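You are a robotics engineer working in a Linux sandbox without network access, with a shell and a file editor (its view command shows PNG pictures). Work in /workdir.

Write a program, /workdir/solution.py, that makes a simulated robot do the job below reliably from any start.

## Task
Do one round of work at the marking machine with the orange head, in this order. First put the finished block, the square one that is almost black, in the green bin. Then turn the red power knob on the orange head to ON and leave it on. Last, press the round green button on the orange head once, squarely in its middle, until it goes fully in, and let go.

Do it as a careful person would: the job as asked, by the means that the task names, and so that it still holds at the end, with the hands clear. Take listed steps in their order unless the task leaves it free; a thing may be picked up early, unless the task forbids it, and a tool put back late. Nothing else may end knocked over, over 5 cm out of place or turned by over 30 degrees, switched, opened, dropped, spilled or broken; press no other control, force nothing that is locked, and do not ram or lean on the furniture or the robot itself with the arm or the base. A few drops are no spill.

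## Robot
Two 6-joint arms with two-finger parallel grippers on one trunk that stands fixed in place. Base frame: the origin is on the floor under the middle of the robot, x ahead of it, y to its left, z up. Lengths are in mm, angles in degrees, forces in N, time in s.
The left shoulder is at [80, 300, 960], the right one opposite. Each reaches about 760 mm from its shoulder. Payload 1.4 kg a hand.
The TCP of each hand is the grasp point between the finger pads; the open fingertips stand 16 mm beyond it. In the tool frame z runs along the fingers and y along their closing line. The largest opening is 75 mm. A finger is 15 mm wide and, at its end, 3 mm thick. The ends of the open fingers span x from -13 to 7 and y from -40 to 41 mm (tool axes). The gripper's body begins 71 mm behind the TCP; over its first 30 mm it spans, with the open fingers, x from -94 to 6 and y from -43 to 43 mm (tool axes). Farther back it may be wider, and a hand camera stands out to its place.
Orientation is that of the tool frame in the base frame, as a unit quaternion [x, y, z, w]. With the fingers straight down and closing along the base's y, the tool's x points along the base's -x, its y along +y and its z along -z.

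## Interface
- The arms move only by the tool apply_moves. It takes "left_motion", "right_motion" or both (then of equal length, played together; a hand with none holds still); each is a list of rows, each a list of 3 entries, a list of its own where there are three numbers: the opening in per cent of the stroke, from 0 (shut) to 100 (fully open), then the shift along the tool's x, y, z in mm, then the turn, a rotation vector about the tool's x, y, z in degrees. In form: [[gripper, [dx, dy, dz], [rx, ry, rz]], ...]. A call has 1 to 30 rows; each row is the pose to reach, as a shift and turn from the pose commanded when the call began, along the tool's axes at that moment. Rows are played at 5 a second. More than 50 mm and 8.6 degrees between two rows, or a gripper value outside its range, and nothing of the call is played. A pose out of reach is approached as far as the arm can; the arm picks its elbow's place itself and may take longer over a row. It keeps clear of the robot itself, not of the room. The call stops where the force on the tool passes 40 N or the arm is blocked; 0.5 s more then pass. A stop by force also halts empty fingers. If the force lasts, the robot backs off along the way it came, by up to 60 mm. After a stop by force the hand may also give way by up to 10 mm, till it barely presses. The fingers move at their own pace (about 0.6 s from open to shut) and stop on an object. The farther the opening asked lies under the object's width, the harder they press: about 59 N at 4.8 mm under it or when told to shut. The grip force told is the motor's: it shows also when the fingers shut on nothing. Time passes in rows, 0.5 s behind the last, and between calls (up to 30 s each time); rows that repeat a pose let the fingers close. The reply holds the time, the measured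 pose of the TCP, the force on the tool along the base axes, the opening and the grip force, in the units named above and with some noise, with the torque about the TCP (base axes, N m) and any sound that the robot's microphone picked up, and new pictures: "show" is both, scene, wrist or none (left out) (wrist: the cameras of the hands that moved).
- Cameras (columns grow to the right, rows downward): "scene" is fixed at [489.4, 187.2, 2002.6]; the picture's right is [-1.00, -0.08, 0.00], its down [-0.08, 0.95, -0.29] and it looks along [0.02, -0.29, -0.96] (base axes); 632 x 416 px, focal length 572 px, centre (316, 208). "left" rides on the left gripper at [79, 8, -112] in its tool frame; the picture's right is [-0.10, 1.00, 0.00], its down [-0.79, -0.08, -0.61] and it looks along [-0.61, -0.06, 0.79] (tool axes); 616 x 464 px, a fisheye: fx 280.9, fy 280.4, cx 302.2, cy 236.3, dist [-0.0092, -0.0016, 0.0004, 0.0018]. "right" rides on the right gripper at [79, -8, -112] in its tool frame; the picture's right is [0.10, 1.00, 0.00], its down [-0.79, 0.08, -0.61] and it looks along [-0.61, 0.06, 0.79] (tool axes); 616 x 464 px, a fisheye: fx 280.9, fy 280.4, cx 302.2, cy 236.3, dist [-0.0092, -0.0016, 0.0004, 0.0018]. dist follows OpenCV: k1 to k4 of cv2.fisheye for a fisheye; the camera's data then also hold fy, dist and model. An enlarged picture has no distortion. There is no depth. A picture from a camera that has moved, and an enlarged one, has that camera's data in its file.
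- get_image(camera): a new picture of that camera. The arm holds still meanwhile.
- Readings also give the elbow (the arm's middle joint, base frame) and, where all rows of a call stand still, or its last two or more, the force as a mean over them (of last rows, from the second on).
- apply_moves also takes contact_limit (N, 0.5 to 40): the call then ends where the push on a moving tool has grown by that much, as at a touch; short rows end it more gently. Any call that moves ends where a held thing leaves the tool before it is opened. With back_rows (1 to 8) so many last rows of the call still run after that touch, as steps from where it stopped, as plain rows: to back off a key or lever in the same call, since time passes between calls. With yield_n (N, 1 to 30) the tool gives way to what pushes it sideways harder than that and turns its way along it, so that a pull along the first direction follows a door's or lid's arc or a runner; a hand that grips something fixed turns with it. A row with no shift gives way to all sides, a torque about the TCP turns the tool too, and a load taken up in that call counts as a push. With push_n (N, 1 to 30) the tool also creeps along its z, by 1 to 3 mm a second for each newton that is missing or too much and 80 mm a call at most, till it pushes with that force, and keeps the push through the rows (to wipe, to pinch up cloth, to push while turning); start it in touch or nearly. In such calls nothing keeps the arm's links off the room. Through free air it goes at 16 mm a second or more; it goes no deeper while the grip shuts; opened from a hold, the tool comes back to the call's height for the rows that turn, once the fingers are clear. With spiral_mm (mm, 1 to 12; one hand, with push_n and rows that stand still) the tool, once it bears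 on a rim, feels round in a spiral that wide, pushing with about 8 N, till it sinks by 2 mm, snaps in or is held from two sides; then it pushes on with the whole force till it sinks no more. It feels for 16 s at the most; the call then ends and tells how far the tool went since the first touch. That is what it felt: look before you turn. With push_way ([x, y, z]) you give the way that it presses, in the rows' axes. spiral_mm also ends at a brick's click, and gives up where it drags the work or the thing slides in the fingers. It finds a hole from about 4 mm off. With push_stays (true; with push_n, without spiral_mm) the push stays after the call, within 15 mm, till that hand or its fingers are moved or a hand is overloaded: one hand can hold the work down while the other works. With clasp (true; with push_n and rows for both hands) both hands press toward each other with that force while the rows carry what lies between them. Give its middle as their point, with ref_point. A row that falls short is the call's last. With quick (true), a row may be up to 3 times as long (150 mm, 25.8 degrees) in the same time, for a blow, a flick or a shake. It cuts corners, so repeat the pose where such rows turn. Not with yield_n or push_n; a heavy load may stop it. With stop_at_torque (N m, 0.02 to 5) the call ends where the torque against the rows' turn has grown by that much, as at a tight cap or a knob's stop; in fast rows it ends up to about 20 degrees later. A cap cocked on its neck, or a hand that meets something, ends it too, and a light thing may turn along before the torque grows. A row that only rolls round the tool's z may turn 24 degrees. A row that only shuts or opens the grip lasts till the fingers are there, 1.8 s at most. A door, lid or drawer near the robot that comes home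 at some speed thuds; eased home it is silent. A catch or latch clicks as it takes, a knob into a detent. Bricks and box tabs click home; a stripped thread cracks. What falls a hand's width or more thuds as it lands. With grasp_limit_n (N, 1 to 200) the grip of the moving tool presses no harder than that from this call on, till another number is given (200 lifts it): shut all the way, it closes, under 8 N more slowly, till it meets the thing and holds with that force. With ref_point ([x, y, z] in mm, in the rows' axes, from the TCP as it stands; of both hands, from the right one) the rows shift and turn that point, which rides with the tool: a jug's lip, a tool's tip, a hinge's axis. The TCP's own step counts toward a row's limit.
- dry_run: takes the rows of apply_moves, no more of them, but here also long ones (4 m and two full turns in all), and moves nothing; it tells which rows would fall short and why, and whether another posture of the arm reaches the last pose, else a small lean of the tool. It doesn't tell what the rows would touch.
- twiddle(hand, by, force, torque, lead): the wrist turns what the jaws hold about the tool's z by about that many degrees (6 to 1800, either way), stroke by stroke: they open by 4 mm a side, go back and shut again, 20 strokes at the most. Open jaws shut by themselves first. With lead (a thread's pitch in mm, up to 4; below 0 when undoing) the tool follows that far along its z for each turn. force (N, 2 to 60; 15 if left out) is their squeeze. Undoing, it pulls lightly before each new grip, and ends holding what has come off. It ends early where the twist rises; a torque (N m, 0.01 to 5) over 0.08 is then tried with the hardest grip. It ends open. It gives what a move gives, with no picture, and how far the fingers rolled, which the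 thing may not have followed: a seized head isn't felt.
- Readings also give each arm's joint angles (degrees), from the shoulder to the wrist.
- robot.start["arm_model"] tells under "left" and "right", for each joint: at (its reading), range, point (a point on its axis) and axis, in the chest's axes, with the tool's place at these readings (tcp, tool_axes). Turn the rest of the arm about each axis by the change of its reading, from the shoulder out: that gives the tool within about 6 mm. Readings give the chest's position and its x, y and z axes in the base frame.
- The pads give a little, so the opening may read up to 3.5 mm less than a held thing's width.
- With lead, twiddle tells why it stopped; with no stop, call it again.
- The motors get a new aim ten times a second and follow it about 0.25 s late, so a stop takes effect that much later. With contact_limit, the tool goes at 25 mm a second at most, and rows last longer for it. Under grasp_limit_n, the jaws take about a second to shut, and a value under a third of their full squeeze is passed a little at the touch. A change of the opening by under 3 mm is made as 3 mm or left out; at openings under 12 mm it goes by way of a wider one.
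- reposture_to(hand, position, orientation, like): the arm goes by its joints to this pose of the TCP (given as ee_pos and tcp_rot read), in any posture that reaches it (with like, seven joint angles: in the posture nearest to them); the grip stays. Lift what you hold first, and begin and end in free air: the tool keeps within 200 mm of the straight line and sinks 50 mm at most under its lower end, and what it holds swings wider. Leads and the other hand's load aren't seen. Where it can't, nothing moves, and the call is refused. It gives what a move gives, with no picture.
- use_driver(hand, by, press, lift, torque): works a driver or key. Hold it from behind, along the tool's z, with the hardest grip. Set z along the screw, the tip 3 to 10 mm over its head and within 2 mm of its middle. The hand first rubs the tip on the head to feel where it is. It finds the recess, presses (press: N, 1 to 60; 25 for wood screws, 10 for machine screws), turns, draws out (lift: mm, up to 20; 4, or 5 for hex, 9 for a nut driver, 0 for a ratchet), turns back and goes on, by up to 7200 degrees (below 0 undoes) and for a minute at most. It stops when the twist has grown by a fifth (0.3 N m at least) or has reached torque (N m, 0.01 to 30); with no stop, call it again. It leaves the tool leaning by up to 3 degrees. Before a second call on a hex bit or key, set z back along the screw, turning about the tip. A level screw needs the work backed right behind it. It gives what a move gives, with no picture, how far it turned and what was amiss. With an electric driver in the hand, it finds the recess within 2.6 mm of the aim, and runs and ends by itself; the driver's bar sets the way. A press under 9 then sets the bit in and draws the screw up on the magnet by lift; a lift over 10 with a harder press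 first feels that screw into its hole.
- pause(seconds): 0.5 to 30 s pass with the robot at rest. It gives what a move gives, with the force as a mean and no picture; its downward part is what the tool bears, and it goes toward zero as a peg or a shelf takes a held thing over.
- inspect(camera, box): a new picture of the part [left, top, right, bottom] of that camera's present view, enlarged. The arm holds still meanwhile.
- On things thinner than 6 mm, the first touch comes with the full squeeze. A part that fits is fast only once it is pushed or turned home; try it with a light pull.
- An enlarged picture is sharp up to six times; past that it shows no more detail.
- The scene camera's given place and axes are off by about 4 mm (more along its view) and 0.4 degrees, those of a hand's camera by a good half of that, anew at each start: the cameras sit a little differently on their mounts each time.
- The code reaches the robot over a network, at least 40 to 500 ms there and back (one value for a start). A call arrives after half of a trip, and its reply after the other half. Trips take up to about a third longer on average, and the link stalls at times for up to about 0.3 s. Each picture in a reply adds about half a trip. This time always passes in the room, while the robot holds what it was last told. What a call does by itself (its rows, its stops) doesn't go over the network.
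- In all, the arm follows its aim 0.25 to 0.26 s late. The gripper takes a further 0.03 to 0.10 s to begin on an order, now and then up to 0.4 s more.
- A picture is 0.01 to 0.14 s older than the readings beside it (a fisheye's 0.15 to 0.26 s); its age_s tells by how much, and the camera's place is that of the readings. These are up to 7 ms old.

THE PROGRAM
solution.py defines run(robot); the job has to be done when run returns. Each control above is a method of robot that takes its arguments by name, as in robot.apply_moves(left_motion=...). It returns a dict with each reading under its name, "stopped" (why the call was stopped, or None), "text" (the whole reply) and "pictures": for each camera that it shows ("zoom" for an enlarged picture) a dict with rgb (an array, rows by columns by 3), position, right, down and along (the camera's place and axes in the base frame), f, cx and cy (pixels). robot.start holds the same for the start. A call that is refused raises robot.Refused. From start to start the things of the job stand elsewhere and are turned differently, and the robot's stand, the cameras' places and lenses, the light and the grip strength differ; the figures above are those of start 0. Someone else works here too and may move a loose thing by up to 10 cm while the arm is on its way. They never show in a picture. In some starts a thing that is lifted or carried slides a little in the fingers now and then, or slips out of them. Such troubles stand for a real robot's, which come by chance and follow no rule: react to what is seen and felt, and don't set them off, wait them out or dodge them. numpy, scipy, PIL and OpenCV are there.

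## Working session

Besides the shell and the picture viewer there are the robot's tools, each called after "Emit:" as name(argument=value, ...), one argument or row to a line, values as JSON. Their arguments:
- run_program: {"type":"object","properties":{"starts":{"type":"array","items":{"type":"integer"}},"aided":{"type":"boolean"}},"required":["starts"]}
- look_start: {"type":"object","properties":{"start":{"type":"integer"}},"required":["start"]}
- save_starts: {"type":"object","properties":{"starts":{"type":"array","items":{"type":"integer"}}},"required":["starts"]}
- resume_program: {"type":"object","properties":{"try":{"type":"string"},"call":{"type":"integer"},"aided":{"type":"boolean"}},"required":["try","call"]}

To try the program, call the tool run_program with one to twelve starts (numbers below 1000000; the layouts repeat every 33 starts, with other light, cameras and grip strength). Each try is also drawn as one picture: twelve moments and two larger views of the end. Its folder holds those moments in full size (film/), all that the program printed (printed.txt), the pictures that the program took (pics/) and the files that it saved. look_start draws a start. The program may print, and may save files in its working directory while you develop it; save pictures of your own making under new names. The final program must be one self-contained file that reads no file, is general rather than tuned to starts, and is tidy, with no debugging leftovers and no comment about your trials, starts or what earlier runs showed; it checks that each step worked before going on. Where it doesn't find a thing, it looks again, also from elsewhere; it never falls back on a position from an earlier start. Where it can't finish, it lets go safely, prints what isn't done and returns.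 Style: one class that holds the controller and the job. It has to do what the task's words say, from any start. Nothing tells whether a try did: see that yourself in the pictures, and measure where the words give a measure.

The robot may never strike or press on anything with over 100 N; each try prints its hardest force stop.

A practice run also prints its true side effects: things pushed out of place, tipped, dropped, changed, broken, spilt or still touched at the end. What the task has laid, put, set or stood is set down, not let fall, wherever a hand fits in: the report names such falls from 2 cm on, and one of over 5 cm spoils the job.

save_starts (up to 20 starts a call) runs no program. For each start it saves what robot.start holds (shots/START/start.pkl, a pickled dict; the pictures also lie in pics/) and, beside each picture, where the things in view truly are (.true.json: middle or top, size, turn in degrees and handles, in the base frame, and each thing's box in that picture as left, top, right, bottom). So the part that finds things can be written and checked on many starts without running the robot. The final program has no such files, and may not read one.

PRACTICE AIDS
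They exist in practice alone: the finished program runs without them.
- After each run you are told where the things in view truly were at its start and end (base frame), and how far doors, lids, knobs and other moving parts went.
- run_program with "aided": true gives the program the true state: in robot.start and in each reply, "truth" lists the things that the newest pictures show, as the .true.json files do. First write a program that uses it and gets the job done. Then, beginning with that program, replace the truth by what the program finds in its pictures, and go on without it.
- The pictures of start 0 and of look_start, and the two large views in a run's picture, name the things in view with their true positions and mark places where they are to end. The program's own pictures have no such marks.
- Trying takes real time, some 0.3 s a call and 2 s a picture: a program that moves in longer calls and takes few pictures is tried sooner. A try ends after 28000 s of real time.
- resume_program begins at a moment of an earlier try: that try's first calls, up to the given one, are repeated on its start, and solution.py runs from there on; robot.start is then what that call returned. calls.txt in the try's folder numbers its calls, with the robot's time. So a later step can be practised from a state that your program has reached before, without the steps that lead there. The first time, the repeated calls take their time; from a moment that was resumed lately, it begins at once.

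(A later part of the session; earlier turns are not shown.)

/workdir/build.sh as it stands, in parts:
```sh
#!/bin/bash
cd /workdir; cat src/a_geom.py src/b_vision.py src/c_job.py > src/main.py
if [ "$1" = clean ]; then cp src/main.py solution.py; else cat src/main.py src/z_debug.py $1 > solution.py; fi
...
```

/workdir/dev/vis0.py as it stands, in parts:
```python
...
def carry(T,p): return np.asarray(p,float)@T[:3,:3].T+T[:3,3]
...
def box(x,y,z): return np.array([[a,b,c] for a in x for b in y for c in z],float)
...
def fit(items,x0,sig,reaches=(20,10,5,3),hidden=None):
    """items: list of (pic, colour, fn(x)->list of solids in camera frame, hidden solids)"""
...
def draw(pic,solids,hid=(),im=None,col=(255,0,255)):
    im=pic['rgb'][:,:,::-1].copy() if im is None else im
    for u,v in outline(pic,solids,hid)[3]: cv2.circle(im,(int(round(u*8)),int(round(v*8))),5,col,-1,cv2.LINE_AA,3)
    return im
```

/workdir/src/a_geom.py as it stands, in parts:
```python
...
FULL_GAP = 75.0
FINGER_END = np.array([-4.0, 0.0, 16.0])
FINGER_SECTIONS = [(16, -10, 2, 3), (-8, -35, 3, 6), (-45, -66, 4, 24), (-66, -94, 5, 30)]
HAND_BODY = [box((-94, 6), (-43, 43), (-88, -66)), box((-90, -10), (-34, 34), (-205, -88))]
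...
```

```bash
cd /workdir && cat tmp/cat.py && ls runs/006_start0 runs/006_start0/pics && python3 tmp/cat.py tmp/a.png 4 0.8 runs/006_start0/pics/*zoom*.png runs/006_start1/pics/*zoom*.png; cat dev/cal_panel.py
```

```text
import sys,cv2,numpy as np
out=sys.argv[1]; cols=int(sys.argv[2]); sc=float(sys.argv[3])
ims=[cv2.imread(f) for f in sys.argv[4:]]
ims=[cv2.resize(i,None,fx=sc,fy=sc,interpolation=cv2.INTER_AREA if sc<1 else cv2.INTER_CUBIC) for i in ims]
h=max(i.shape[0] for i in ims); w=max(i.shape[1] for i in ims)
ims=[cv2.copyMakeBorder(i,0,h-i.shape[0],0,w-i.shape[1],0) for i in ims]
while len(ims)%cols: ims.append(ims[0]*0)
cv2.imwrite(out,np.vstack([np.hstack(ims[i:i+cols]) for i in range(0,len(ims),cols)]))
runs/006_start0:
calls.txt
film
film.png
log.pkl
pics
printed.txt
solution.py

runs/006_start0/pics:
000_left.json
000_left.png
000_right.json
000_right.png
000_scene.json
000_scene.png
004_zoom.json
004_zoom.png
007_zoom.json
007_zoom.png
012_zoom.json
012_zoom.png
014_zoom.json
014_zoom.png
import sys,pickle; sys.path.insert(0,'dev')
from vis0 import *
L=pickle.load(open('runs/004_start0/log.pkl','rb'))
Z=[r['pictures']['zoom'] for n,r in L if n.startswith('zoom')][2:]
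# panel frame: origin at the knob's pivot, base axes
def disc(r,xs,y=0,z=0,n=24):
    a=np.arange(n)*2*np.pi/n; return np.array([[x,y+r*np.cos(t),z+r*np.sin(t)] for x in xs for t in a])
def rbox(x0,x1,y0,y1,z0,z1,r):
    d=np.array([[a,b,c] for a in(-1,0,1) for b in(-1,0,1) for c in(-1,0,1) if (a,b,c)!=(0,0,0)],float); d/=np.linalg.norm(d,axis=1,keepdims=True)
    out=[]
    for sx,x in((-1,x0+r),(1,x1-r)):
        for sy,y in((-1,y0+r),(1,y1-r)):
            for sz,z in((-1,z0+r),(1,z1-r)):
                out+= [np.array([x,y,z])+r*v for v in d if (v*[sx,sy,sz]>=0).all()]
    return np.array(out)
names='py0 py1 pz0 pz1 px br dr dx bw bz0 bz1 bx hy0 hy1 hz0 hz1 hr btnx'.split()
d0=np.array([-45,45,-45,45,-.5,11,18,-9,5,-18,20,-32,-150,50,-90,60,14,-14.])
ds=np.array([10]*4+[.3,2,3,2,2,4,4,4,10,10,15,15,4,2])
from functools import lru_cache
def parts(d): return parts_(tuple(d))
@lru_cache(100)
def parts_(d):
    py0,py1,pz0,pz1,px,br,dr,dx,bw,bz0,bz1,bx,hy0,hy1,hz0,hz1,hr,btnx=d
    return dict(yellow=[box((px,px+.1),(py0,py1),(pz0,pz1))],green=[disc(br,(btnx,-4),-100,-10)],
      red=[disc(dr,(dx,0)),box((bx,0),(-bw,bw),(bz0,bz1))],orange=[rbox(0,230,hy0,hy1,hz0,hz1,hr)])
def centroid(pic,col,thr):
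    F=field(pic['rgb'],col)>thr; n,lab,st,ce=cv2.connectedComponentsWithStats(F.astype(np.uint8)); return st,ce
P0=frame((670,100,1090))
def mk(k,col):
    C=np.linalg.inv(cam_frame(Z[k]))
    def fn(x):
        e=x[len(d0)+6*k:][:6]; T=C@P0@frame(e[:3],e[3:]); return [carry(T,s) for s in parts(x[:len(d0)])[col]]
    return fn
x0=np.concatenate([d0]+[[6,0,-8,-2,1,0]]*len(Z)); sg=np.concatenate([ds]+[[15,15,15,4,4,4]]*len(Z))
items=[(Z[k],c,mk(k,c),()) for k in range(len(Z)) for c in('yellow','green','red','orange')]
x,q=fit(items,x0,sg,(15,8,4,3,3))
print(dict(zip(names,x[:len(d0)].round(1).tolist()))); print(x[len(d0):].reshape(-1,6).round(1)); print(np.round(q,2)[:,0].reshape(len(Z),-1))
ims=[]
for k in range(len(Z)):
    im=None
    for c in('yellow','green','red','orange'): im=draw(Z[k],mk(k,c)(x),(),im,(255,255,0))
    ims.append(im)
cv2.imwrite('tmp/a.png',np.hstack([ims[0],ims[4]]))
```

View /workdir/tmp/a.png

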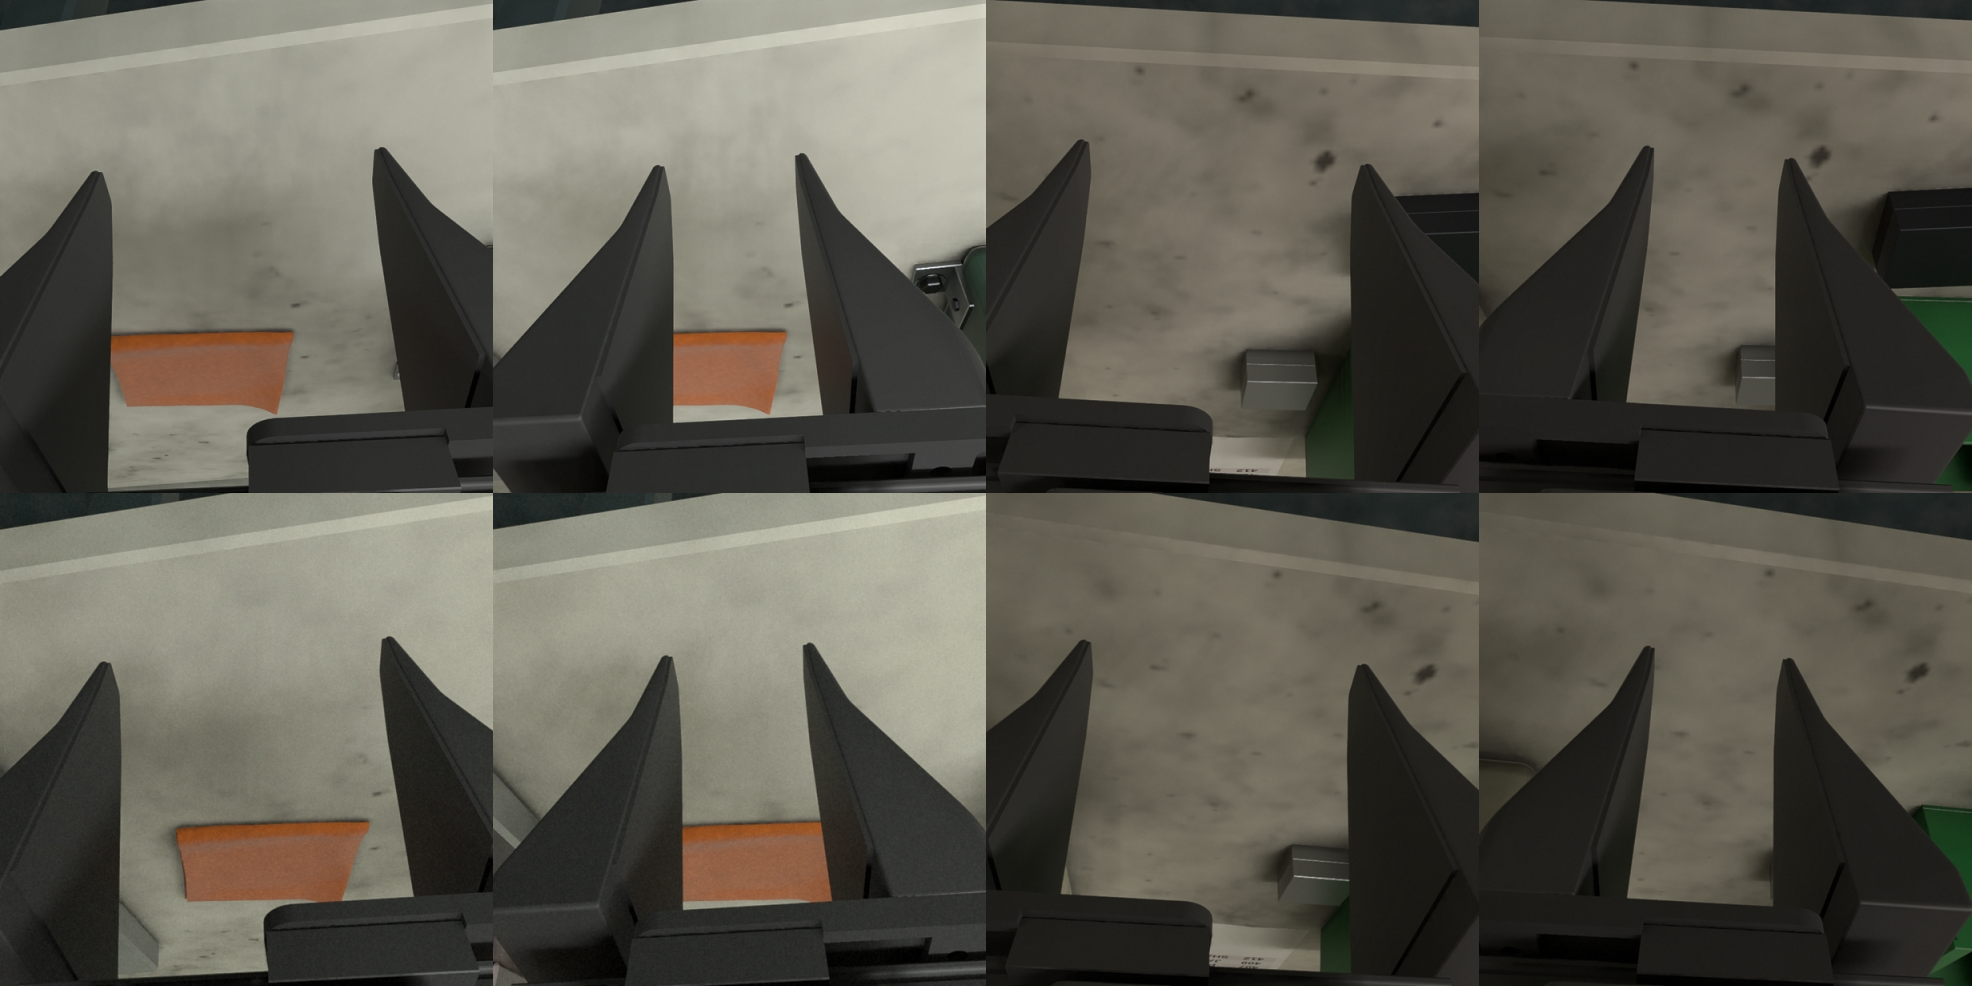

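```bash
cd /workdir && cat > dev/cal_fing.py <<'EOF'
import sys,pickle; sys.path.insert(0,'dev')
from vis0 import *
items=[]; pics=[]
def rp(rd,h):
    T=np.eye(4); T[:3,:3]=Rotation.from_quat(rd[h+'_tcp_rot']).as_matrix(); T[:3,3]=rd[h+'_ee_pos']; return T
for s in range(6):
    L=pickle.load(open(f'runs/006_start{s}/log.pkl','rb'))
    for e in L['log']:
        if e['kind']=='call' and e['control']=='inspect':
            h=e['args']['camera']; p=e['reply']['pictures']['zoom']
            M=e['mount'][h]
            pics.append((s*2+(h=='right'),p,M,e['readings'][h+'_finger_gap']))
names='x0t x1t tt z2 x02 x12 t2 x03 x13 t3 inner'.split()
d0=np.array([-10,2,3,-8,-30,3,6,-50,4,20,0.]); ds=np.array([6,6,1,8,10,6,3,15,6,8,.5])
def fing(d,gap):
    x0t,x1t,tt,z2,x02,x12,t2,x03,x13,t3,inner=d
    S=[(16,x0t,x1t,tt),(z2,x02,x12,t2),(-35,x03,x13,t3)]
    return [np.array([(x,side*(gap/2+inner+y),z) for z,a,b,t in sec for x in (a,b) for y in (0,t)]) for sec in (S[:2],S[1:]) for side in (-1,1)]
def hid(d,gap):
    x0t,x1t,tt,z2,x02,x12,t2,x03,x13,t3,inner=d
    return [box((-110,20),(s*(gap/2-3),s*(gap/2+40)),(-70,-30)) for s in(-1,1)]+[box((-94,12),(-60,60),(-90,-62))]
n=len(d0)
def mk(k):
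    g,p,M,gap=pics[k]
    def C(x):
        e=x[n+6*g:][:6]; T=M.copy(); T[:3,3]+=e[:3]; T[:3,:3]=Rotation.from_rotvec(e[3:],degrees=True).as_matrix()@M[:3,:3]; return np.linalg.inv(T)
    return (p,'dark',lambda x:[carry(C(x),s) for s in fing(x[:n],gap)],lambda x:[carry(C(x),s) for s in hid(x[:n],gap)])
items=[mk(k) for k in range(len(pics))]
x0=np.concatenate([d0,np.zeros(72)]); sg=np.concatenate([ds]+[[1.5,1.5,1.5,.15,.15,.15]]*12)
x,q=fit(items,x0,sg,(25,15,8,4,3))
print(dict(zip(names,x[:n].round(1).tolist()))); print(x[n:].reshape(-1,6).round(2)); print(np.round(q,2)[:,0])
ims=[draw(items[k][0],items[k][2](x),items[k][3](x)) for k in (0,1,2,3,4,7)]
cv2.imwrite('tmp/a.png',np.vstack([np.hstack(ims[:3]),np.hstack(ims[3:])]))
for g,p,M,gap in pics[::4]: print(M[:3,3].round(1),gap,p['f'])
EOF
time python3 dev/cal_fing.py
```

```text
{'x0t': -6.2, 'x1t': 5.6, 'tt': 2.7, 'z2': -4.1, 'x02': -22.1, 'x12': 5.9, 't2': 6.1, 'x03': -41.5, 'x13': 5.4, 't3': 11.8, 'inner': 0.2}
[[ 0.38  0.59  2.61  0.17  0.03 -0.09]
 [-1.42  1.28  1.64  0.11 -0.03 -0.04]
 [ 0.41 -1.4   2.07 -0.1   0.04  0.09]
 [ 1.32  1.36  0.66 -0.03  0.05 -0.1 ]
 [-1.61 -1.65  0.14 -0.03 -0.02  0.14]
 [-4.25 -0.41  3.84  0.3  -0.05 -0.25]
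 [ 2.37  1.8  -0.35 -0.12  0.1   0.05]
 [ 1.71  0.82  0.12 -0.03  0.02 -0.13]
 [ 2.75 -1.07 -2.03 -0.16  0.01  0.11]
 [ 0.94  1.27 -0.51 -0.04  0.    0.06]
 [ 1.59  1.14  0.07  0.11  0.01  0.13]
 [-5.18  1.71  2.45  0.04 -0.1  -0.07]]
[0.99 0.86 0.85 0.93 0.99 0.94 0.96 0.95 0.99 0.94 0.94 0.92 0.94 0.93
 0.94 0.94 0.99 0.91 0.98 0.9  0.98 0.93 0.98 0.93]
[  78.7    7.8 -112. ] 75.1 656.0
[  78.5    7.5 -111.9] 74.9 656.0
[  79.5    7.  -112. ] 75.0 656.0
[  79.1    8.6 -111.8] 75.0 656.0
[  78.9    8.3 -112.1] 75.0 656.0
[  79.     7.5 -112.1] 74.9 656.0
real	0m11.124s
user	0m15.648s
sys	0m0.169s
```

View /workdir/tmp/a.png

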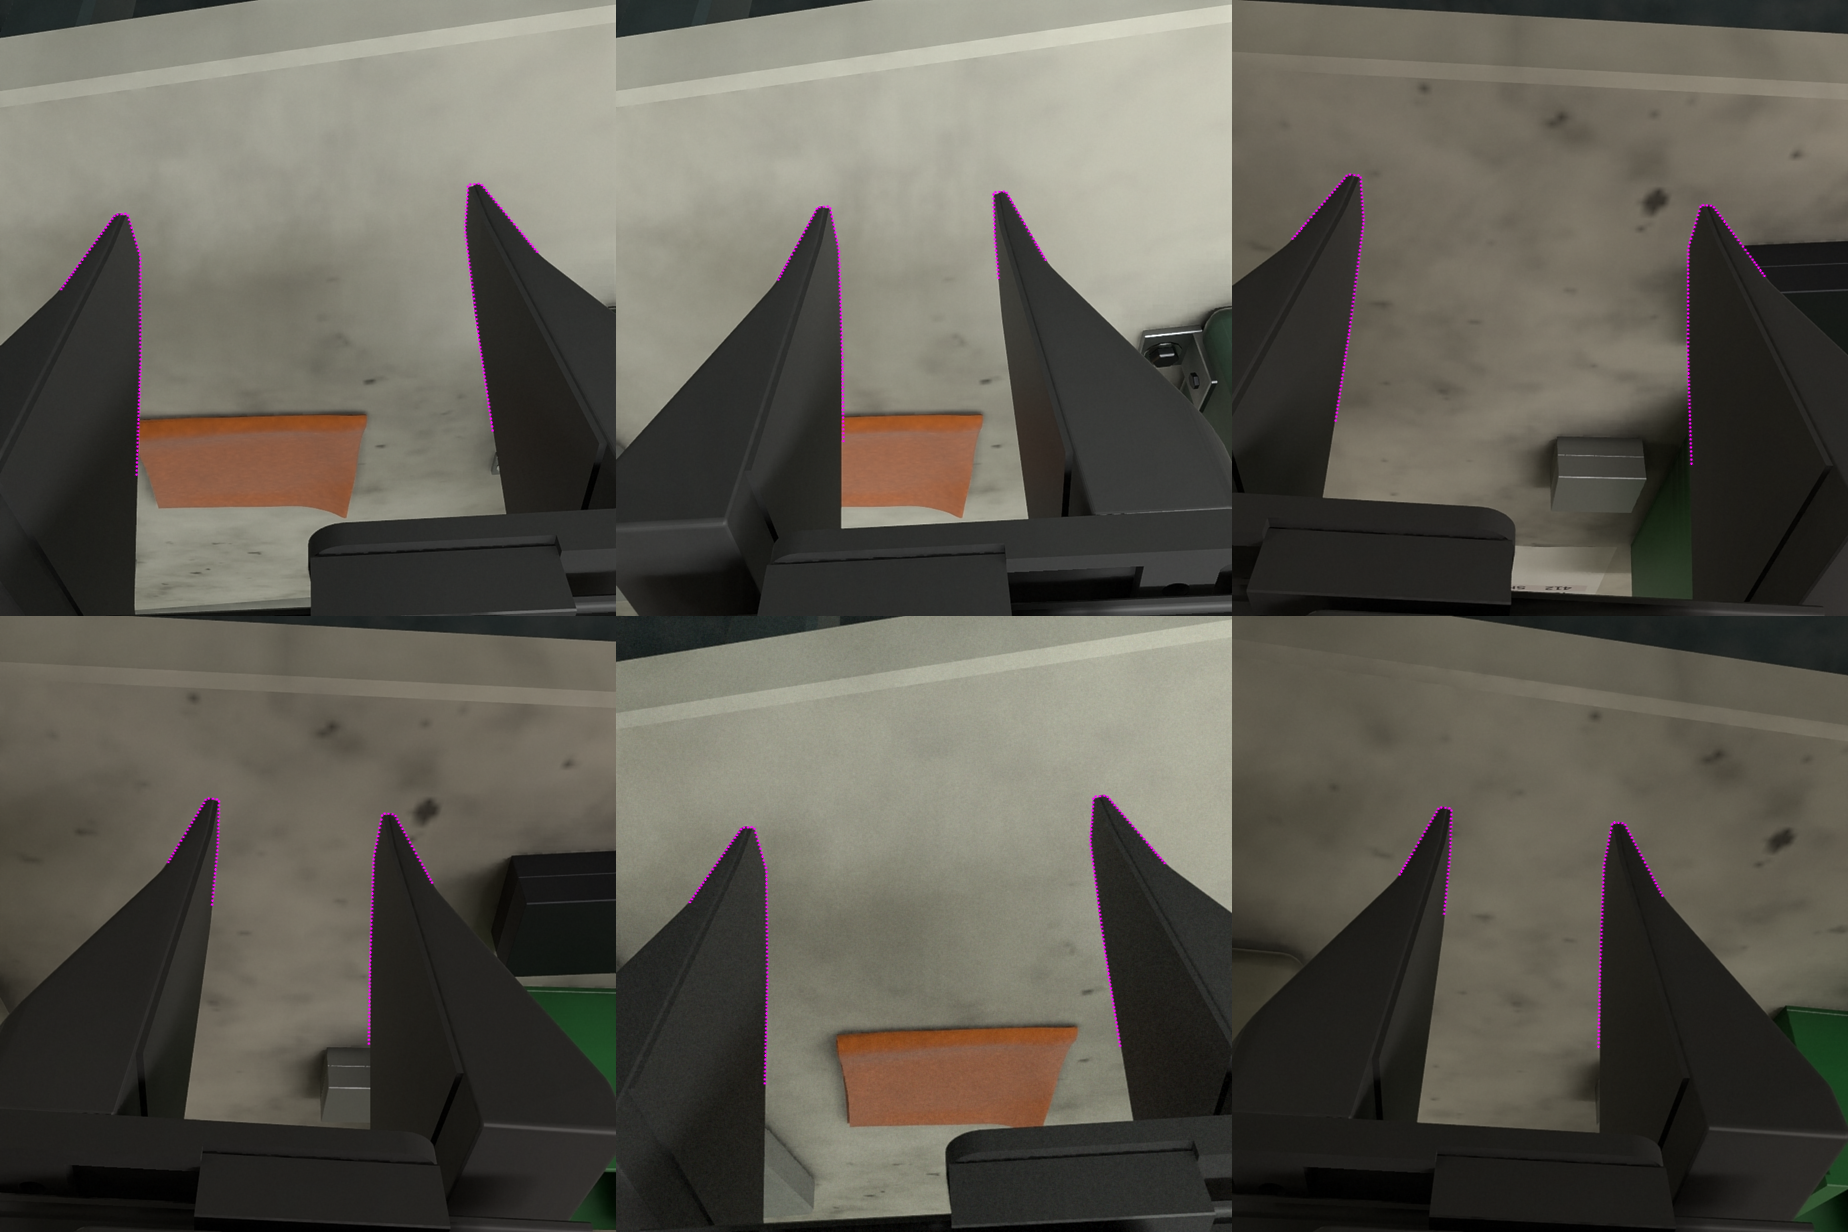

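```bash
cd /workdir && sed -i 's/(-35,x03,x13,t3)/(-50,x03,x13,t3)/; s/d0=np.array(\[-10,2,3,-8,-30,3,6,-50,4,20,0.\])/d0=np.array([-6.2,5.6,2.7,-4,-22,6,6,-56,6,24,0.])/; s/return \[box((-110,20),(s\*(gap\/2-3),s\*(gap\/2+40)),(-70,-30)) for s in(-1,1)\]+/return [box((-30,8),(s*(gap\/2+1),s*(gap\/2+40)),(-70,-46)) for s in(-1,1)]+/' dev/cal_fing.py && python3 dev/cal_fing.py
```

```text
{'x0t': -7.2, 'x1t': 5.5, 'tt': 2.7, 'z2': -12.1, 'x02': -27.6, 'x12': 6.1, 't2': 7.2, 'x03': -44.9, 'x13': 6.2, 't3': 23.0, 'inner': 0.3}
[[ 0.57  0.76  2.35  0.28 -0.01 -0.14]
 [-0.91  1.51  1.58  0.17 -0.23  0.04]
 [ 0.55 -1.63  1.75 -0.16  0.02  0.01]
 [ 1.37  1.29  0.33 -0.06  0.06 -0.09]
 [-1.49 -1.72 -0.2  -0.03 -0.04  0.09]
 [-4.26 -0.29  3.4   0.35 -0.   -0.23]
 [ 1.93  1.72 -1.12 -0.14  0.36  0.01]
 [ 1.8   0.66 -0.14 -0.1   0.01 -0.13]
 [ 2.91 -1.36 -2.39 -0.24 -0.01  0.02]
 [ 1.05  1.27 -0.85 -0.07 -0.    0.11]
 [ 1.54  1.36 -0.28  0.18  0.06  0.16]
 [-4.99  1.74  2.21  0.02 -0.17 -0.02]]
[0.91 0.85 0.73 0.79 0.93 0.89 0.92 0.85 0.93 0.9  0.9  0.85 0.91 0.9
 0.9  0.89 0.93 0.88 0.93 0.87 0.92 0.9  0.91 0.88]
[  78.7    7.8 -112. ] 75.1 656.0
[  78.5    7.5 -111.9] 74.9 656.0
[  79.5    7.  -112. ] 75.0 656.0
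[  79.1    8.6 -111.8] 75.0 656.0
[  78.9    8.3 -112.1] 75.0 656.0
[  79.     7.5 -112.1] 74.9 656.0
```

View /workdir/tmp/a.png

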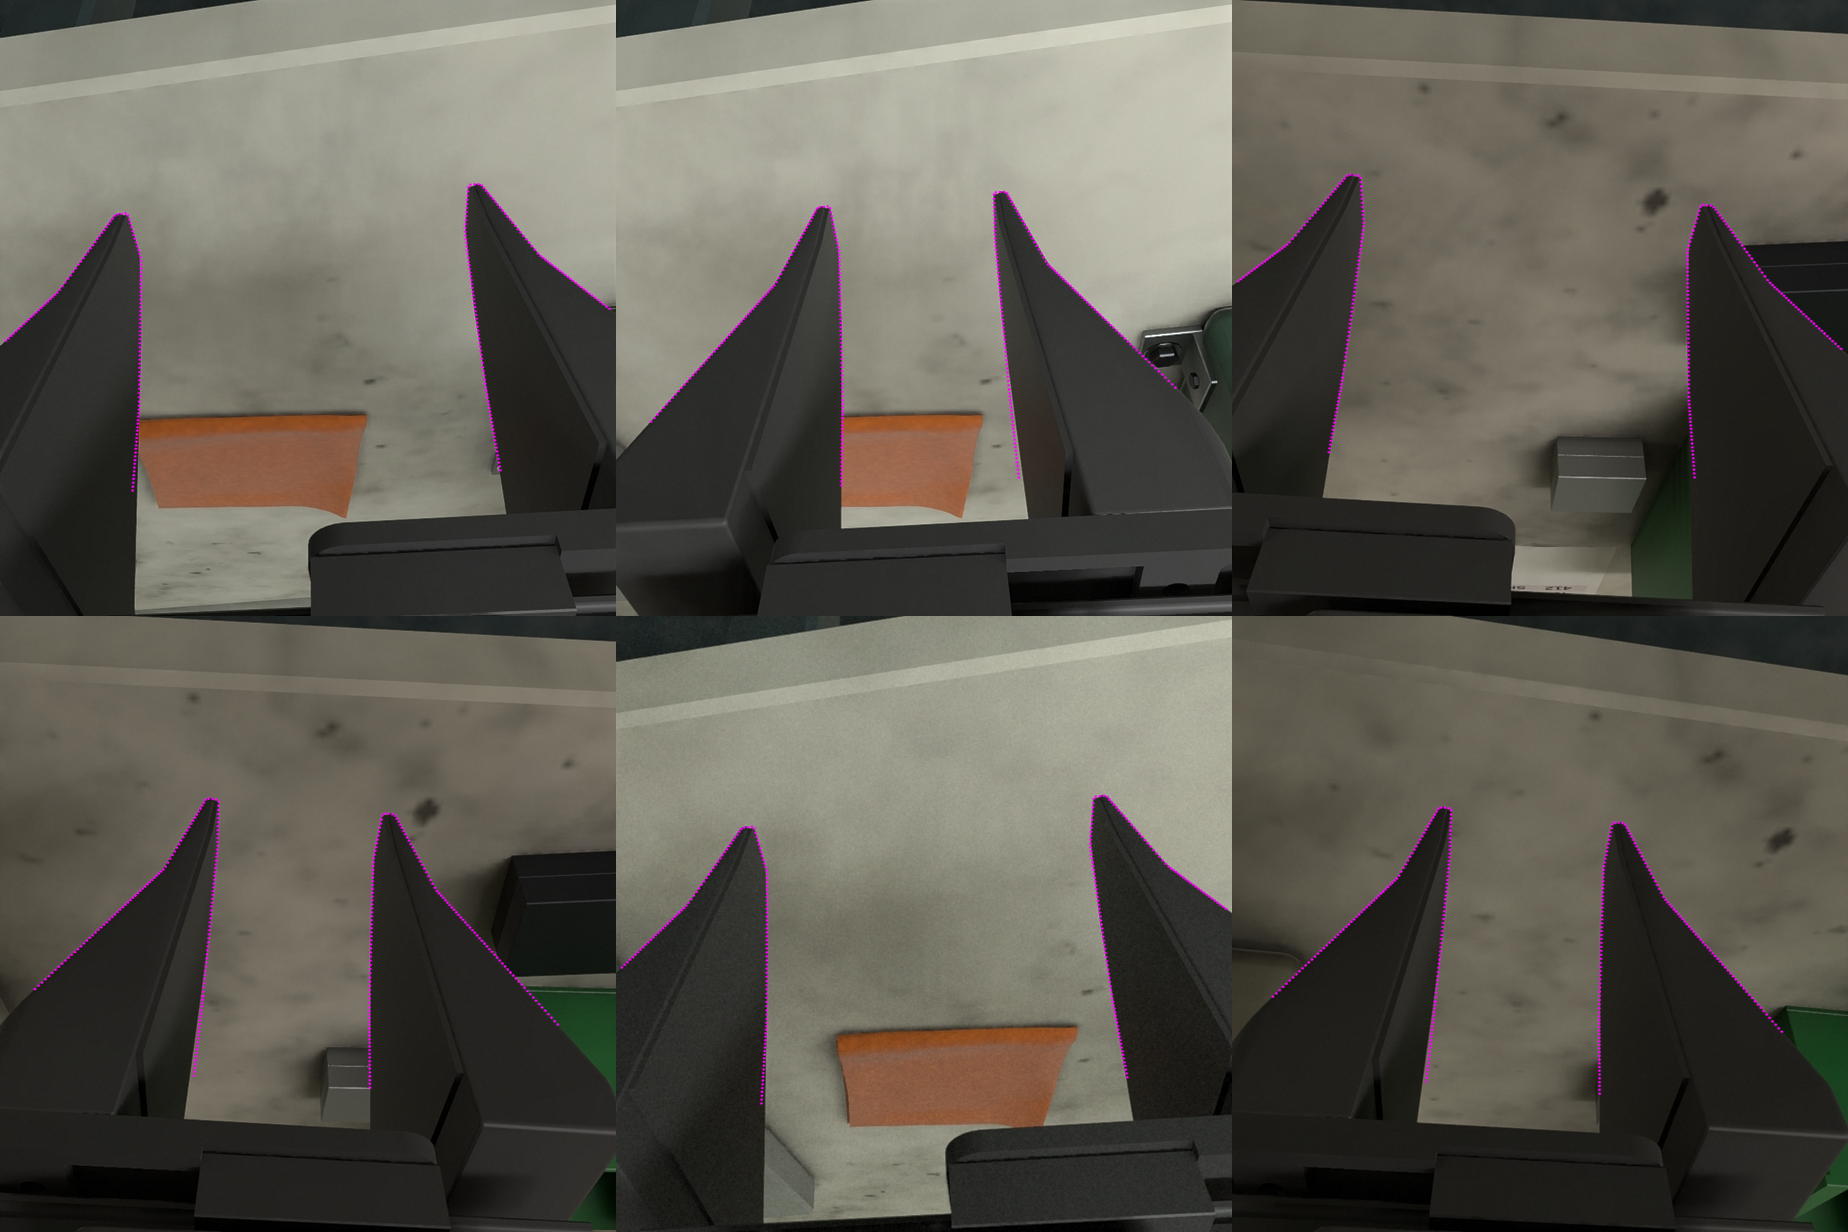

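```bash
cd /workdir && python3 - <<'EOF'
import re
s=open('src/a_geom.py').read()
s=s.replace("FINGER_END = np.array([-4.0, 0.0, 16.0])","FINGER_END = np.array([-0.4, 0.0, 16.0])")
s=s.replace("[(16, -10, 2, 3), (-8, -35, 3, 6), (-45, -66, 4, 24), (-66, -94, 5, 30)]","[(16, -6.6, 5.6, 2.9), (-12, -28, 6, 7.4), (-50, -62, 6, 23), (-68, -94, 6, 30)]")
open('src/a_geom.py','w').write(s)
EOF
cut -c1-200 runs/005_start0/trace.txt | grep -v "fit #" | head -90; cat dev/stats.py | head -30
```

```text
   find_machine [ 662.5   98.3 1087.2] h-0.2
   find_bin [ 773.  -224.4  842.6] h0.0
   darkness 0.24
   find_block [ 565.1 -302.6  856.8] h6.7
#6 t5.1 travel<put_block_in_bin<run r to [ 398.1 -299.3  974.7] miss [-1.2  0.1 -5.7 -0.   1.   0. ] lead [ 1.2 -0.1  5.7] F [-0. -1. -2.] g 75.1
   plan_grip [ 563.1 -302.8  863.8] tilt 35 h7
#8 t9.0 travel<reach_for_block<pick_block r to [ 534.7 -306.2  954.7] miss [ 1.1  0.7  1.9  0.1 -0.1 -0.1] lead [ 0.1 -0.8  3.7] F [4. 1. 1.] g 75.1
   sight True error [-10.   -1.2  -9.1   1.7   0.6  -1.5] at [ 525.8 -306.7  947.5]
#10 t11.4 settle<reach_for_block<pick_block r to [ 549.5 -304.4  907.4] miss [-3.  -2.1  5.7  0.2 -0.5 -0.1] lead [ 3.1  1.4 -1.9] F [-4. -1. -0.] g 75.1
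#11 t12.6 settle<reach_for_block<pick_block r to [ 549.5 -304.4  907.4] miss [ 1.  -0.7  0.4 -0.1 -0.4 -0. ] lead [ 2.1  2.1 -2.3] F [-4. -1. -1.] g 75.1
   sight True error [-9.1 -4.  -8.8  1.8  0.9 -1.6] at [ 551.4 -307.9  908.1]
#13 t14.8 settle<reach_for_block<pick_block r to [ 556.3 -303.6  885.6] miss [ 3.8  0.7  4.5 -0.  -0.8  0.2] lead [-1.7  1.3 -6.8] F [-1.  0.  2.] g 75.1
#14 t16.0 settle<reach_for_block<pick_block r to [ 556.3 -303.6  885.6] miss [ 1.7  0.2 -0.1 -0.  -0.3  0.1] lead [-3.3  1.1 -6.7] F [ 1. -1.  2.] g 75.1
   sight True error [-8.5 -3.7 -8.9  1.8  1.1 -1.5] at [ 558.6 -303.1  885.4]
#16 t18.0 settle<reach_for_block<pick_block r to [ 563.1 -302.8  863.8] miss [-3.  -0.1 -2.1 -0.   0.9 -0.1] lead [-0.3  1.2 -4.6] F [-2. -0.  1.] g 75.1
#17 t19.2 settle<reach_for_block<pick_block r to [ 563.1 -302.8  863.8] miss [ 0.8 -0.1 -0.4  0.  -0.1 -0.1] lead [-1.   1.4 -4.2] F [-0. -0.  1.] g 75.1
   sight True error [-8.1 -4.1 -8.9  1.7  1.1 -1.6] at [ 564.3 -303.3  863.4]
#20 t23.2 pick_block<put_block_in_bin<run r to [ 564.3 -302.8  893.5] miss [-14.2  -0.3 -26.9  -0.    4.4   0.2] lead [13.2  1.2 22.6] F [-5.  0. -5.] g 50.0
   plan_release [ 718.  -234.4  869.2] tilt 48 h0
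#21 t26.4 carry_to_bin<put_block_in_bin<run r to [ 550.1 -303.1  991.7] miss [ 2.4  0.   2.5  0.1  0.4 -0.1] lead [10.8  1.2 20.1] F [-10.  -0.  -9.] g 50.0
#22 t28.6 settle<carry_to_bin<put_block_in_bin r to [ 598.  -234.4  991.7] miss [ -3.5  -1.2 -21.   -1.1   3.5   0.5] lead [14.3  2.4 41.1] F [ 5.  1. -2.] g 50.0
#23 t29.9 settle<carry_to_bin<put_block_in_bin r to [ 598.  -234.4  991.7] miss [  0.6  -0.2 -15.8  -0.3   0.7  -0.1] lead [13.7  2.7 45.8] F [ 8.  1. -5.] g 50.0
#24 t31.1 settle<carry_to_bin<put_block_in_bin r to [ 598.  -234.4  991.7] miss [ -0.7  -0.5 -16.4  -0.1  -0.1   0.1] lead [14.4  3.2 46.4] F [ 6. -0. -5.] g 50.0
#25 t32.3 settle<carry_to_bin<put_block_in_bin r to [ 598.  -234.4  991.7] miss [ -0.5  -0.  -16.5   0.1  -0.1   0.2] lead [14.9  3.3 46.5] F [ 5.  0. -3.] g 50.0
#26 t33.6 settle<carry_to_bin<put_block_in_bin r to [ 598.  -234.4  991.7] miss [ -0.1   0.1 -16.   -0.   -0.3  -0.1] lead [15.   3.2 46. ] F [ 6.  1. -3.] g 50.0
   sight True error [ -7.3  -6.4 -16.4   1.7   1.   -0.8] at [ 598.7 -236.6  968.2]
   plan_release [ 716.1 -234.4  869.2] tilt 48 h0
#28 t36.8 settle<carry_to_bin<put_block_in_bin r to [ 672.4 -234.4  981.7] miss [ 0.2  3.9 -7.2  0.2 -1.3  0.1] lead [14.7 -0.7 37.2] F [-16.  -1.  -9.] g 50.0
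#29 t38.0 settle<carry_to_bin<put_block_in_bin r to [ 672.4 -234.4  981.7] miss [ 1.3  0.5 -6.9  0.2 -0.2 -0.1] lead [13.4 -1.1 36.9] F [ 4.  1. -2.] g 50.0
#30 t39.3 settle<carry_to_bin<put_block_in_bin r to [ 672.4 -234.4  981.7] miss [ -0.1  -0.5 -13.7   0.1   0.7  -0.2] lead [13.5 -0.6 43.7] F [ 4.  1. -4.] g 50.0
#31 t40.5 settle<carry_to_bin<put_block_in_bin r to [ 672.4 -234.4  981.7] miss [  0.   -0.5 -22.2  -0.1   0.9   0.1] lead [13.4 -0.1 52.2] F [10.  1. -2.] g 50.0
#32 t41.7 settle<carry_to_bin<put_block_in_bin r to [ 672.4 -234.4  981.7] miss [ -0.6  -0.5 -25.5  -0.1   0.7   0. ] lead [14.   0.5 55.5] F [11.  2. -3.] g 50.0
   sight True error [ -7.   -3.6 -15.9   1.4   1.6  -0.8] at [ 672.2 -232.1  956.7]
   plan_release [ 719.4 -234.4  869.2] tilt 48 h0
#34 t44.2 settle<carry_to_bin<put_block_in_bin r to [ 678.9 -234.4  976.7] miss [ -1.7   1.7 -27.3   0.   -0.    0. ] lead [15.7 -1.2 57.3] F [ 8.  2. -3.] g 50.0
#35 t45.7 settle<carry_to_bin<put_block_in_bin r to [ 678.9 -234.4  976.7] miss [  0.2  -0.5 -22.2   0.2  -0.7  -0. ] lead [15.6 -0.7 52.2] F [-4.  0. -7.] g 50.0
#36 t46.9 settle<carry_to_bin<put_block_in_bin r to [ 678.9 -234.4  976.7] miss [ 1.1 -0.6 -7.6  0.1 -1.5 -0.2] lead [14.5 -0.2 37.6] F [-7. -1. -7.] g 50.0
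#37 t48.5 settle<carry_to_bin<put_block_in_bin r to [ 695.2 -234.4  941.7] miss [-3.   0.9 -9.9 -0.1  0.3  0.1] lead [17.5 -1.1 39.9] F [-9. -1. -6.] g 50.0
#38 t49.6 settle<carry_to_bin<put_block_in_bin r to [ 695.2 -234.4  941.7] miss [ 0.9  1.  -9.   0.  -0.1  0.1] lead [16.7 -2.1 39. ] F [-11.  -1.  -7.] g 50.0
#39 t50.8 settle<carry_to_bin<put_block_in_bin r to [ 695.2 -234.4  941.7] miss [ 1.3  0.1 -8.5 -0.1 -0.1 -0. ] lead [15.4 -2.2 38.5] F [ 2.  1. -4.] g 50.0
#40 t52.5 settle<carry_to_bin<put_block_in_bin r to [ 706.7 -234.4  911.7] miss [-2.5 -1.4 -4.6 -0.1 -0.  -0.3] lead [17.9 -0.8 34.6] F [ 2. -0. -3.] g 50.0
#41 t53.7 settle<carry_to_bin<put_block_in_bin r to [ 706.7 -234.4  911.7] miss [ -0.6  -1.  -10.5   0.1   0.2  -0.1] lead [18.5  0.2 40.5] F [-10.  -1.  -6.] g 50.0
#42 t55.0 settle<carry_to_bin<put_block_in_bin r to [ 706.7 -234.4  911.7] miss [ 0.7 -1.  -9.2  0.1 -0.  -0.2] lead [17.8  1.2 39.2] F [-10.  -1.  -6.] g 50.0
#43 t56.6 settle<carry_to_bin<put_block_in_bin r to [ 719.4 -234.4  869.2] miss [-1.3  0.4 -0.7 -0.1 -0.6 -0. ] lead [19.1  0.8 30.7] F [-10.  -0.  -3.] g 50.0
#45 t59.8 travel<carry_to_bin<put_block_in_bin r to [ 706.7 -234.4  911.7] miss [ 4.4 -0.5  9.3  0.  -1.5  0. ] lead [ 0.1 -0.4  0.7] F [-5. -0. -2.] g 59.9
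#46 t61.1 travel<carry_to_bin<put_block_in_bin r to [ 695.2 -234.4  941.7] miss [-0.6 -1.5 -8.8 -0.1  0.6  0.1] lead [0.8 1.  9.5] F [ 6.  1. -1.] g 59.9
#47 t62.6 travel<carry_to_bin<put_block_in_bin r to [ 678.9 -234.4  976.7] miss [ 1.4 -1.7 -2.3 -0.1  0.4  0.2] lead [-0.6  2.7 11.9] F [ 5. -0. -1.] g 59.9
#48 t64.2 travel<carry_to_bin<put_block_in_bin r to [ 599.4 -234.4  986.7] miss [ 1.4 -0.2  5.7 -0.1 -0.1 -0.2] lead [-2.   2.9  6.2] F [ 4. -1.  2.] g 59.9
#49 t66.9 travel<put_block_in_bin<run r to [ 400. -330. 1020.] miss [ 3.3  2.4  6.4 -0.1 -1.5 -0.3] lead [-5.3  0.5 -0.2] F [3. 2. 1.] g 59.9
#50 t68.9 travel<switch_on<run l to [ 400.  300. 1000.] miss [-0.2 -0.3 -2.5  0.2  0.5 -0.2] lead [0.1 0.4 2.4] F [6. 0. 2.] g 75.1
#51 t72.4 travel<read_knob<switch_on l to [ 551.5   78.6 1108.2] miss [-3.4  1.5  1.5 -0.3 -0.5 -0. ] lead [ 3.5 -1.1  0.9] F [-2.  2.  1.] g 75.1
   sight True error [-19.2  -1.6   0.2   2.   -0.7   0.4] at [ 528.9   78.5 1109.9]
   knob_angle 2.02
#54 t76.7 settle<turn_knob<switch_on l to [ 589.    98.6 1083.2] miss [ 0.4 -2.8  0.9  0.4 -0.1  0.1] lead [ 3.3  1.4 -1.4] F [-4.  2. -1.] g 40.0
#55 t77.9 settle<turn_knob<switch_on l to [ 589.    98.6 1083.2] miss [ 2.1 -0.6  1.5  0.1 -0.3 -0.2] lead [ 1.1  2.  -2.8] F [ 0. -1.  2.] g 40.0
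   sight True error [-19.8  -2.4  -1.7   2.   -1.2  -0.3] at [ 590.6   97.2 1082.8]
#57 t80.0 settle<turn_knob<switch_on l to [ 606.    98.6 1083.2] miss [-1.   0.9  0.9 -0.2 -0.5 -0.1] lead [ 2.2  1.2 -3.8] F [-1. -1.  1.] g 40.0
   sight True error [-19.1  -2.3  -1.8   2.   -1.2  -0.7] at [ 605.7   99.5 1084. ]
#59 t82.0 settle<turn_knob<switch_on l to [ 631.    98.5 1083.2] miss [-1.2  0.8 -0.6 -0.3  0.2  0. ] lead [ 3.4  0.3 -3.2] F [-6.  2. -0.] g 40.0
#61 t85.5 turn_knob<switch_on<run l to [ 631.    99.5 1083.4] miss [-0.9 -0.  -1.  -0.3  0.5 -0.4] lead [ 4.   0.8 -1.9] F [-10.   4.  -3.] g 10.7
#62 t87.0 turn_knob<switch_on<run l to [ 631.   100.5 1083.8] miss [-0.9 -0.8 -2.2  0.6  0.6 -0.1] lead [4.9 1.6 0.3] F [-11.   6.   0.] g 10.7
#63 t88.7 turn_knob<switch_on<run l to [ 631.1  101.3 1084.5] miss [-0.6 -1.2 -2.8 -0.2  0.9  0.2] lead [5.4 2.8 3.1] F [-12.   4.   0.] g 10.7
#64 t90.3 turn_knob<switch_on<run l to [ 631.1  101.9 1085.4] miss [ 0.1 -1.6 -3.8  0.1  0.6  0.4] lead [5.3 4.4 6.8] F [-7.  2.  0.] g 10.7
#65 t91.9 turn_knob<switch_on<run l to [ 631.1  102.3 1086.4] miss [ 0.3 -1.6 -4.8  0.   0.3  0.3] lead [ 5.   5.9 11.6] F [-9.  3. -0.] g 10.7
   TEXT heard: click
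#66 t93.5 turn_knob<switch_on<run l to [ 631.1  102.3 1087.5] miss [ 0.4 -1.1 -5.3 -3.7  0.4  0.2] lead [ 4.6  7.1 17. ] F [-4. -2. -0.] g 10.7
#68 t96.6 travel<turn_knob<switch_on l to [ 578.3  102.3 1091.1] miss [ 6.8  5.4  3.3  0.1 -0.8 -0.3] lead [-4.   0.8  4.7] F [ 5. -3.  1.] g 40.0
#69 t100.8 travel<read_knob<switch_on l to [ 551.5   78.6 1108.2] miss [-2.4 -2.7  1.9  0.4 -0.4  0.2] lead [-1.5  3.5  2.7] F [ 2. -3.  0.] g 40.0
   sight True error [-19.9  -4.1  -0.7   2.1  -0.7   0. ] at [ 548.3   74.1 1111.2]
   knob_angle 84.59
#72 t106.9 settle<turn_knob<switch_on l to [ 589.1  102.4 1086.8] miss [-3.3  1.7  8.3 -0.7 -0.3  0.1] lead [ 1.7  1.7 -5.6] F [-1.  0.  1.] g 40.0
#73 t108.1 settle<turn_knob<switch_on l to [ 589.1  102.4 1086.8] miss [-0.2  0.4 -3.1  0.1  0.4  0. ] lead [ 1.9  1.3 -2.5] F [-3.  0.  0.] g 40.0
#74 t109.3 settle<turn_knob<switch_on l to [ 589.1  102.4 1086.8] miss [ 0.   0.4 -2.1  0.   0.2  0.1] lead [ 1.9  0.9 -0.4] F [-4.  1.  0.] g 40.0
   sight True error [-20.    1.    3.6   1.7  -1.1  -0.1] at [ 589.   107.9 1089. ]
#76 t111.3 settle<turn_knob<switch_on l to [ 606.1  102.4 1086.8] miss [-1.4 -0.1  5.1 -0.1 -1.   0. ] lead [ 3.4  1.1 -5.5] F [-6.  4. -0.] g 40.0
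#77 t112.5 settle<turn_knob<switch_on l to [ 606.1  102.4 1086.8] miss [ 0.9 -0.1 -1.2  0.1  0.   0.1] lead [ 2.5  1.2 -4.3] F [-4.  2.  0.] g 40.0
   sight True error [-19.5   0.9   4.    1.8  -0.8  -0.1] at [ 607.4  102.2 1086. ]
#79 t114.5 settle<turn_knob<switch_on l to [ 631.1  102.3 1086.8] miss [0.5 1.2 0.3 0.2 0.3 0.2] lead [ 2.   0.  -4.6] F [-5.  3. -0.] g 40.0
#81 t117.4 turn_knob<switch_on<run l to [ 631.1  102.3 1086.9] miss [ 0.6 -0.4 -0.1 -0.6  0.5 -0.3] lead [ 0.7  0.4 -4.5] F [-4.  3. -0.] g 10.7
#82 t118.6 turn_knob<switch_on<run l to [ 631.1  102.3 1087. ] miss [ 0.7 -0.1 -0.2  0.7  0.4 -0.1] lead [ 0.   0.5 -4.4] F [-3.  3.  2.] g 10.7
#83 t119.8 turn_knob<switch_on<run l to [ 631.1  102.3 1087.2] miss [ 0.2 -0.9 -0.3  0.3  0.1 -0.3] lead [-0.2  1.3 -4.1] F [1. 2. 2.] g 10.7
#84 t121.0 turn_knob<switch_on<run l to [ 631.1  102.3 1087.3] miss [ 0.2 -0.7 -0.3 -1.1  0.2 -0.3] lead [-0.4  2.  -3.8] F [1. 0. 4.] g 10.7
#85 t122.2 turn_knob<switch_on<run l to [ 631.1  102.3 1087.4] miss [ 0.2 -1.2 -0.5 -2.6  0.1 -0.3] lead [-0.6  3.2 -3.3] F [-6.  4.  2.] g 11.1
#86 t123.5 turn_knob<switch_on<run l to [ 631.1  102.3 1087.5] miss [ 0.2 -0.7 -0.2 -3.6 -0.6 -0.2] lead [-0.8  3.8 -3.1] F [ 2. -1.  4.] g 11.1
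#88 t126.5 travel<turn_knob<switch_on l to [ 575.2  104.9 1093. ] miss [  3.1  -0.9 -13.4   0.6   1.    0.3] lead [-2.9  1.7  4.6] F [ 5. -2. -1.] g 40.3
#89 t131.0 travel<read_knob<switch_on l to [ 551.5   78.6 1108.2] miss [-0.8 -0.8  1.4  0.3 -0.2  0.4] lead [-2.   2.4  3.2] F [ 2. -3. -1.] g 40.3
   sight True error [-20.1  -4.3  -1.    2.1  -0.8   0.1] at [ 550.    72.6 1104.6]
   knob_angle 84.97
#92 t137.1 settle<turn_knob<switch_on l to [ 589.1  102.4 1086.9] miss [-3.8  1.3  7.1 -0.7 -0.4  0.1] lead [ 1.8  1.  -3.9] F [-2.  1.  1.] g 40.3
#93 t138.4 settle<turn_knob<switch_on l to [ 589.1  102.4 1086.9] miss [-0.4  0.2 -1.1 -0.   0.2 -0.4] lead [ 2.3  0.8 -2.8] F [-2.  0.  1.] g 40.3
import sys,pickle,json; sys.path.insert(0,'dev')
from vis0 import *
def truth(i):
    T={}
    for c in ['scene','left','right']:
        for t in json.load(open(f'shots/{i}/pics/000_{c}.true.json'))['things']:
            T.setdefault(t['name']+('' if 'centre' in t else '_top'),t)
    return T
if __name__=='__main__':
  for i in range(20):
    d=pickle.load(open(f'shots/{i}/start.pkl','rb')); T=truth(i); s=d['pictures']['scene']; C=np.linalg.inv(cam_frame(s))
    R=np.eye(4); R[:3,:3]=Rotation.from_quat(d['left_tcp_rot']).as_matrix(); R[:3,3]=d['left_ee_pos']
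    M=np.linalg.inv(R)@cam_frame(d['pictures']['left'])
    def col(p):
        u,v=project(s,carry(C,p)).round().astype(int); return np.median(s['rgb'][max(v-3,0):v+4,max(u-3,0):u+4].reshape(-1,3),0).astype(int).tolist()
    k=np.array(T['dot-peen marker power switch']['pivot']); b=np.array(T['hardened sample']['centre'])
    print(i,M[:3,3].round(1),'blk',col(b+[0,0,12]),'bench',col([590,k[1]-550,850]),'ann',col([740,k[1]-470,875]),'bin',col(T['pass bin_top']['top']),'head',col(k+[80,-50,60]))
```

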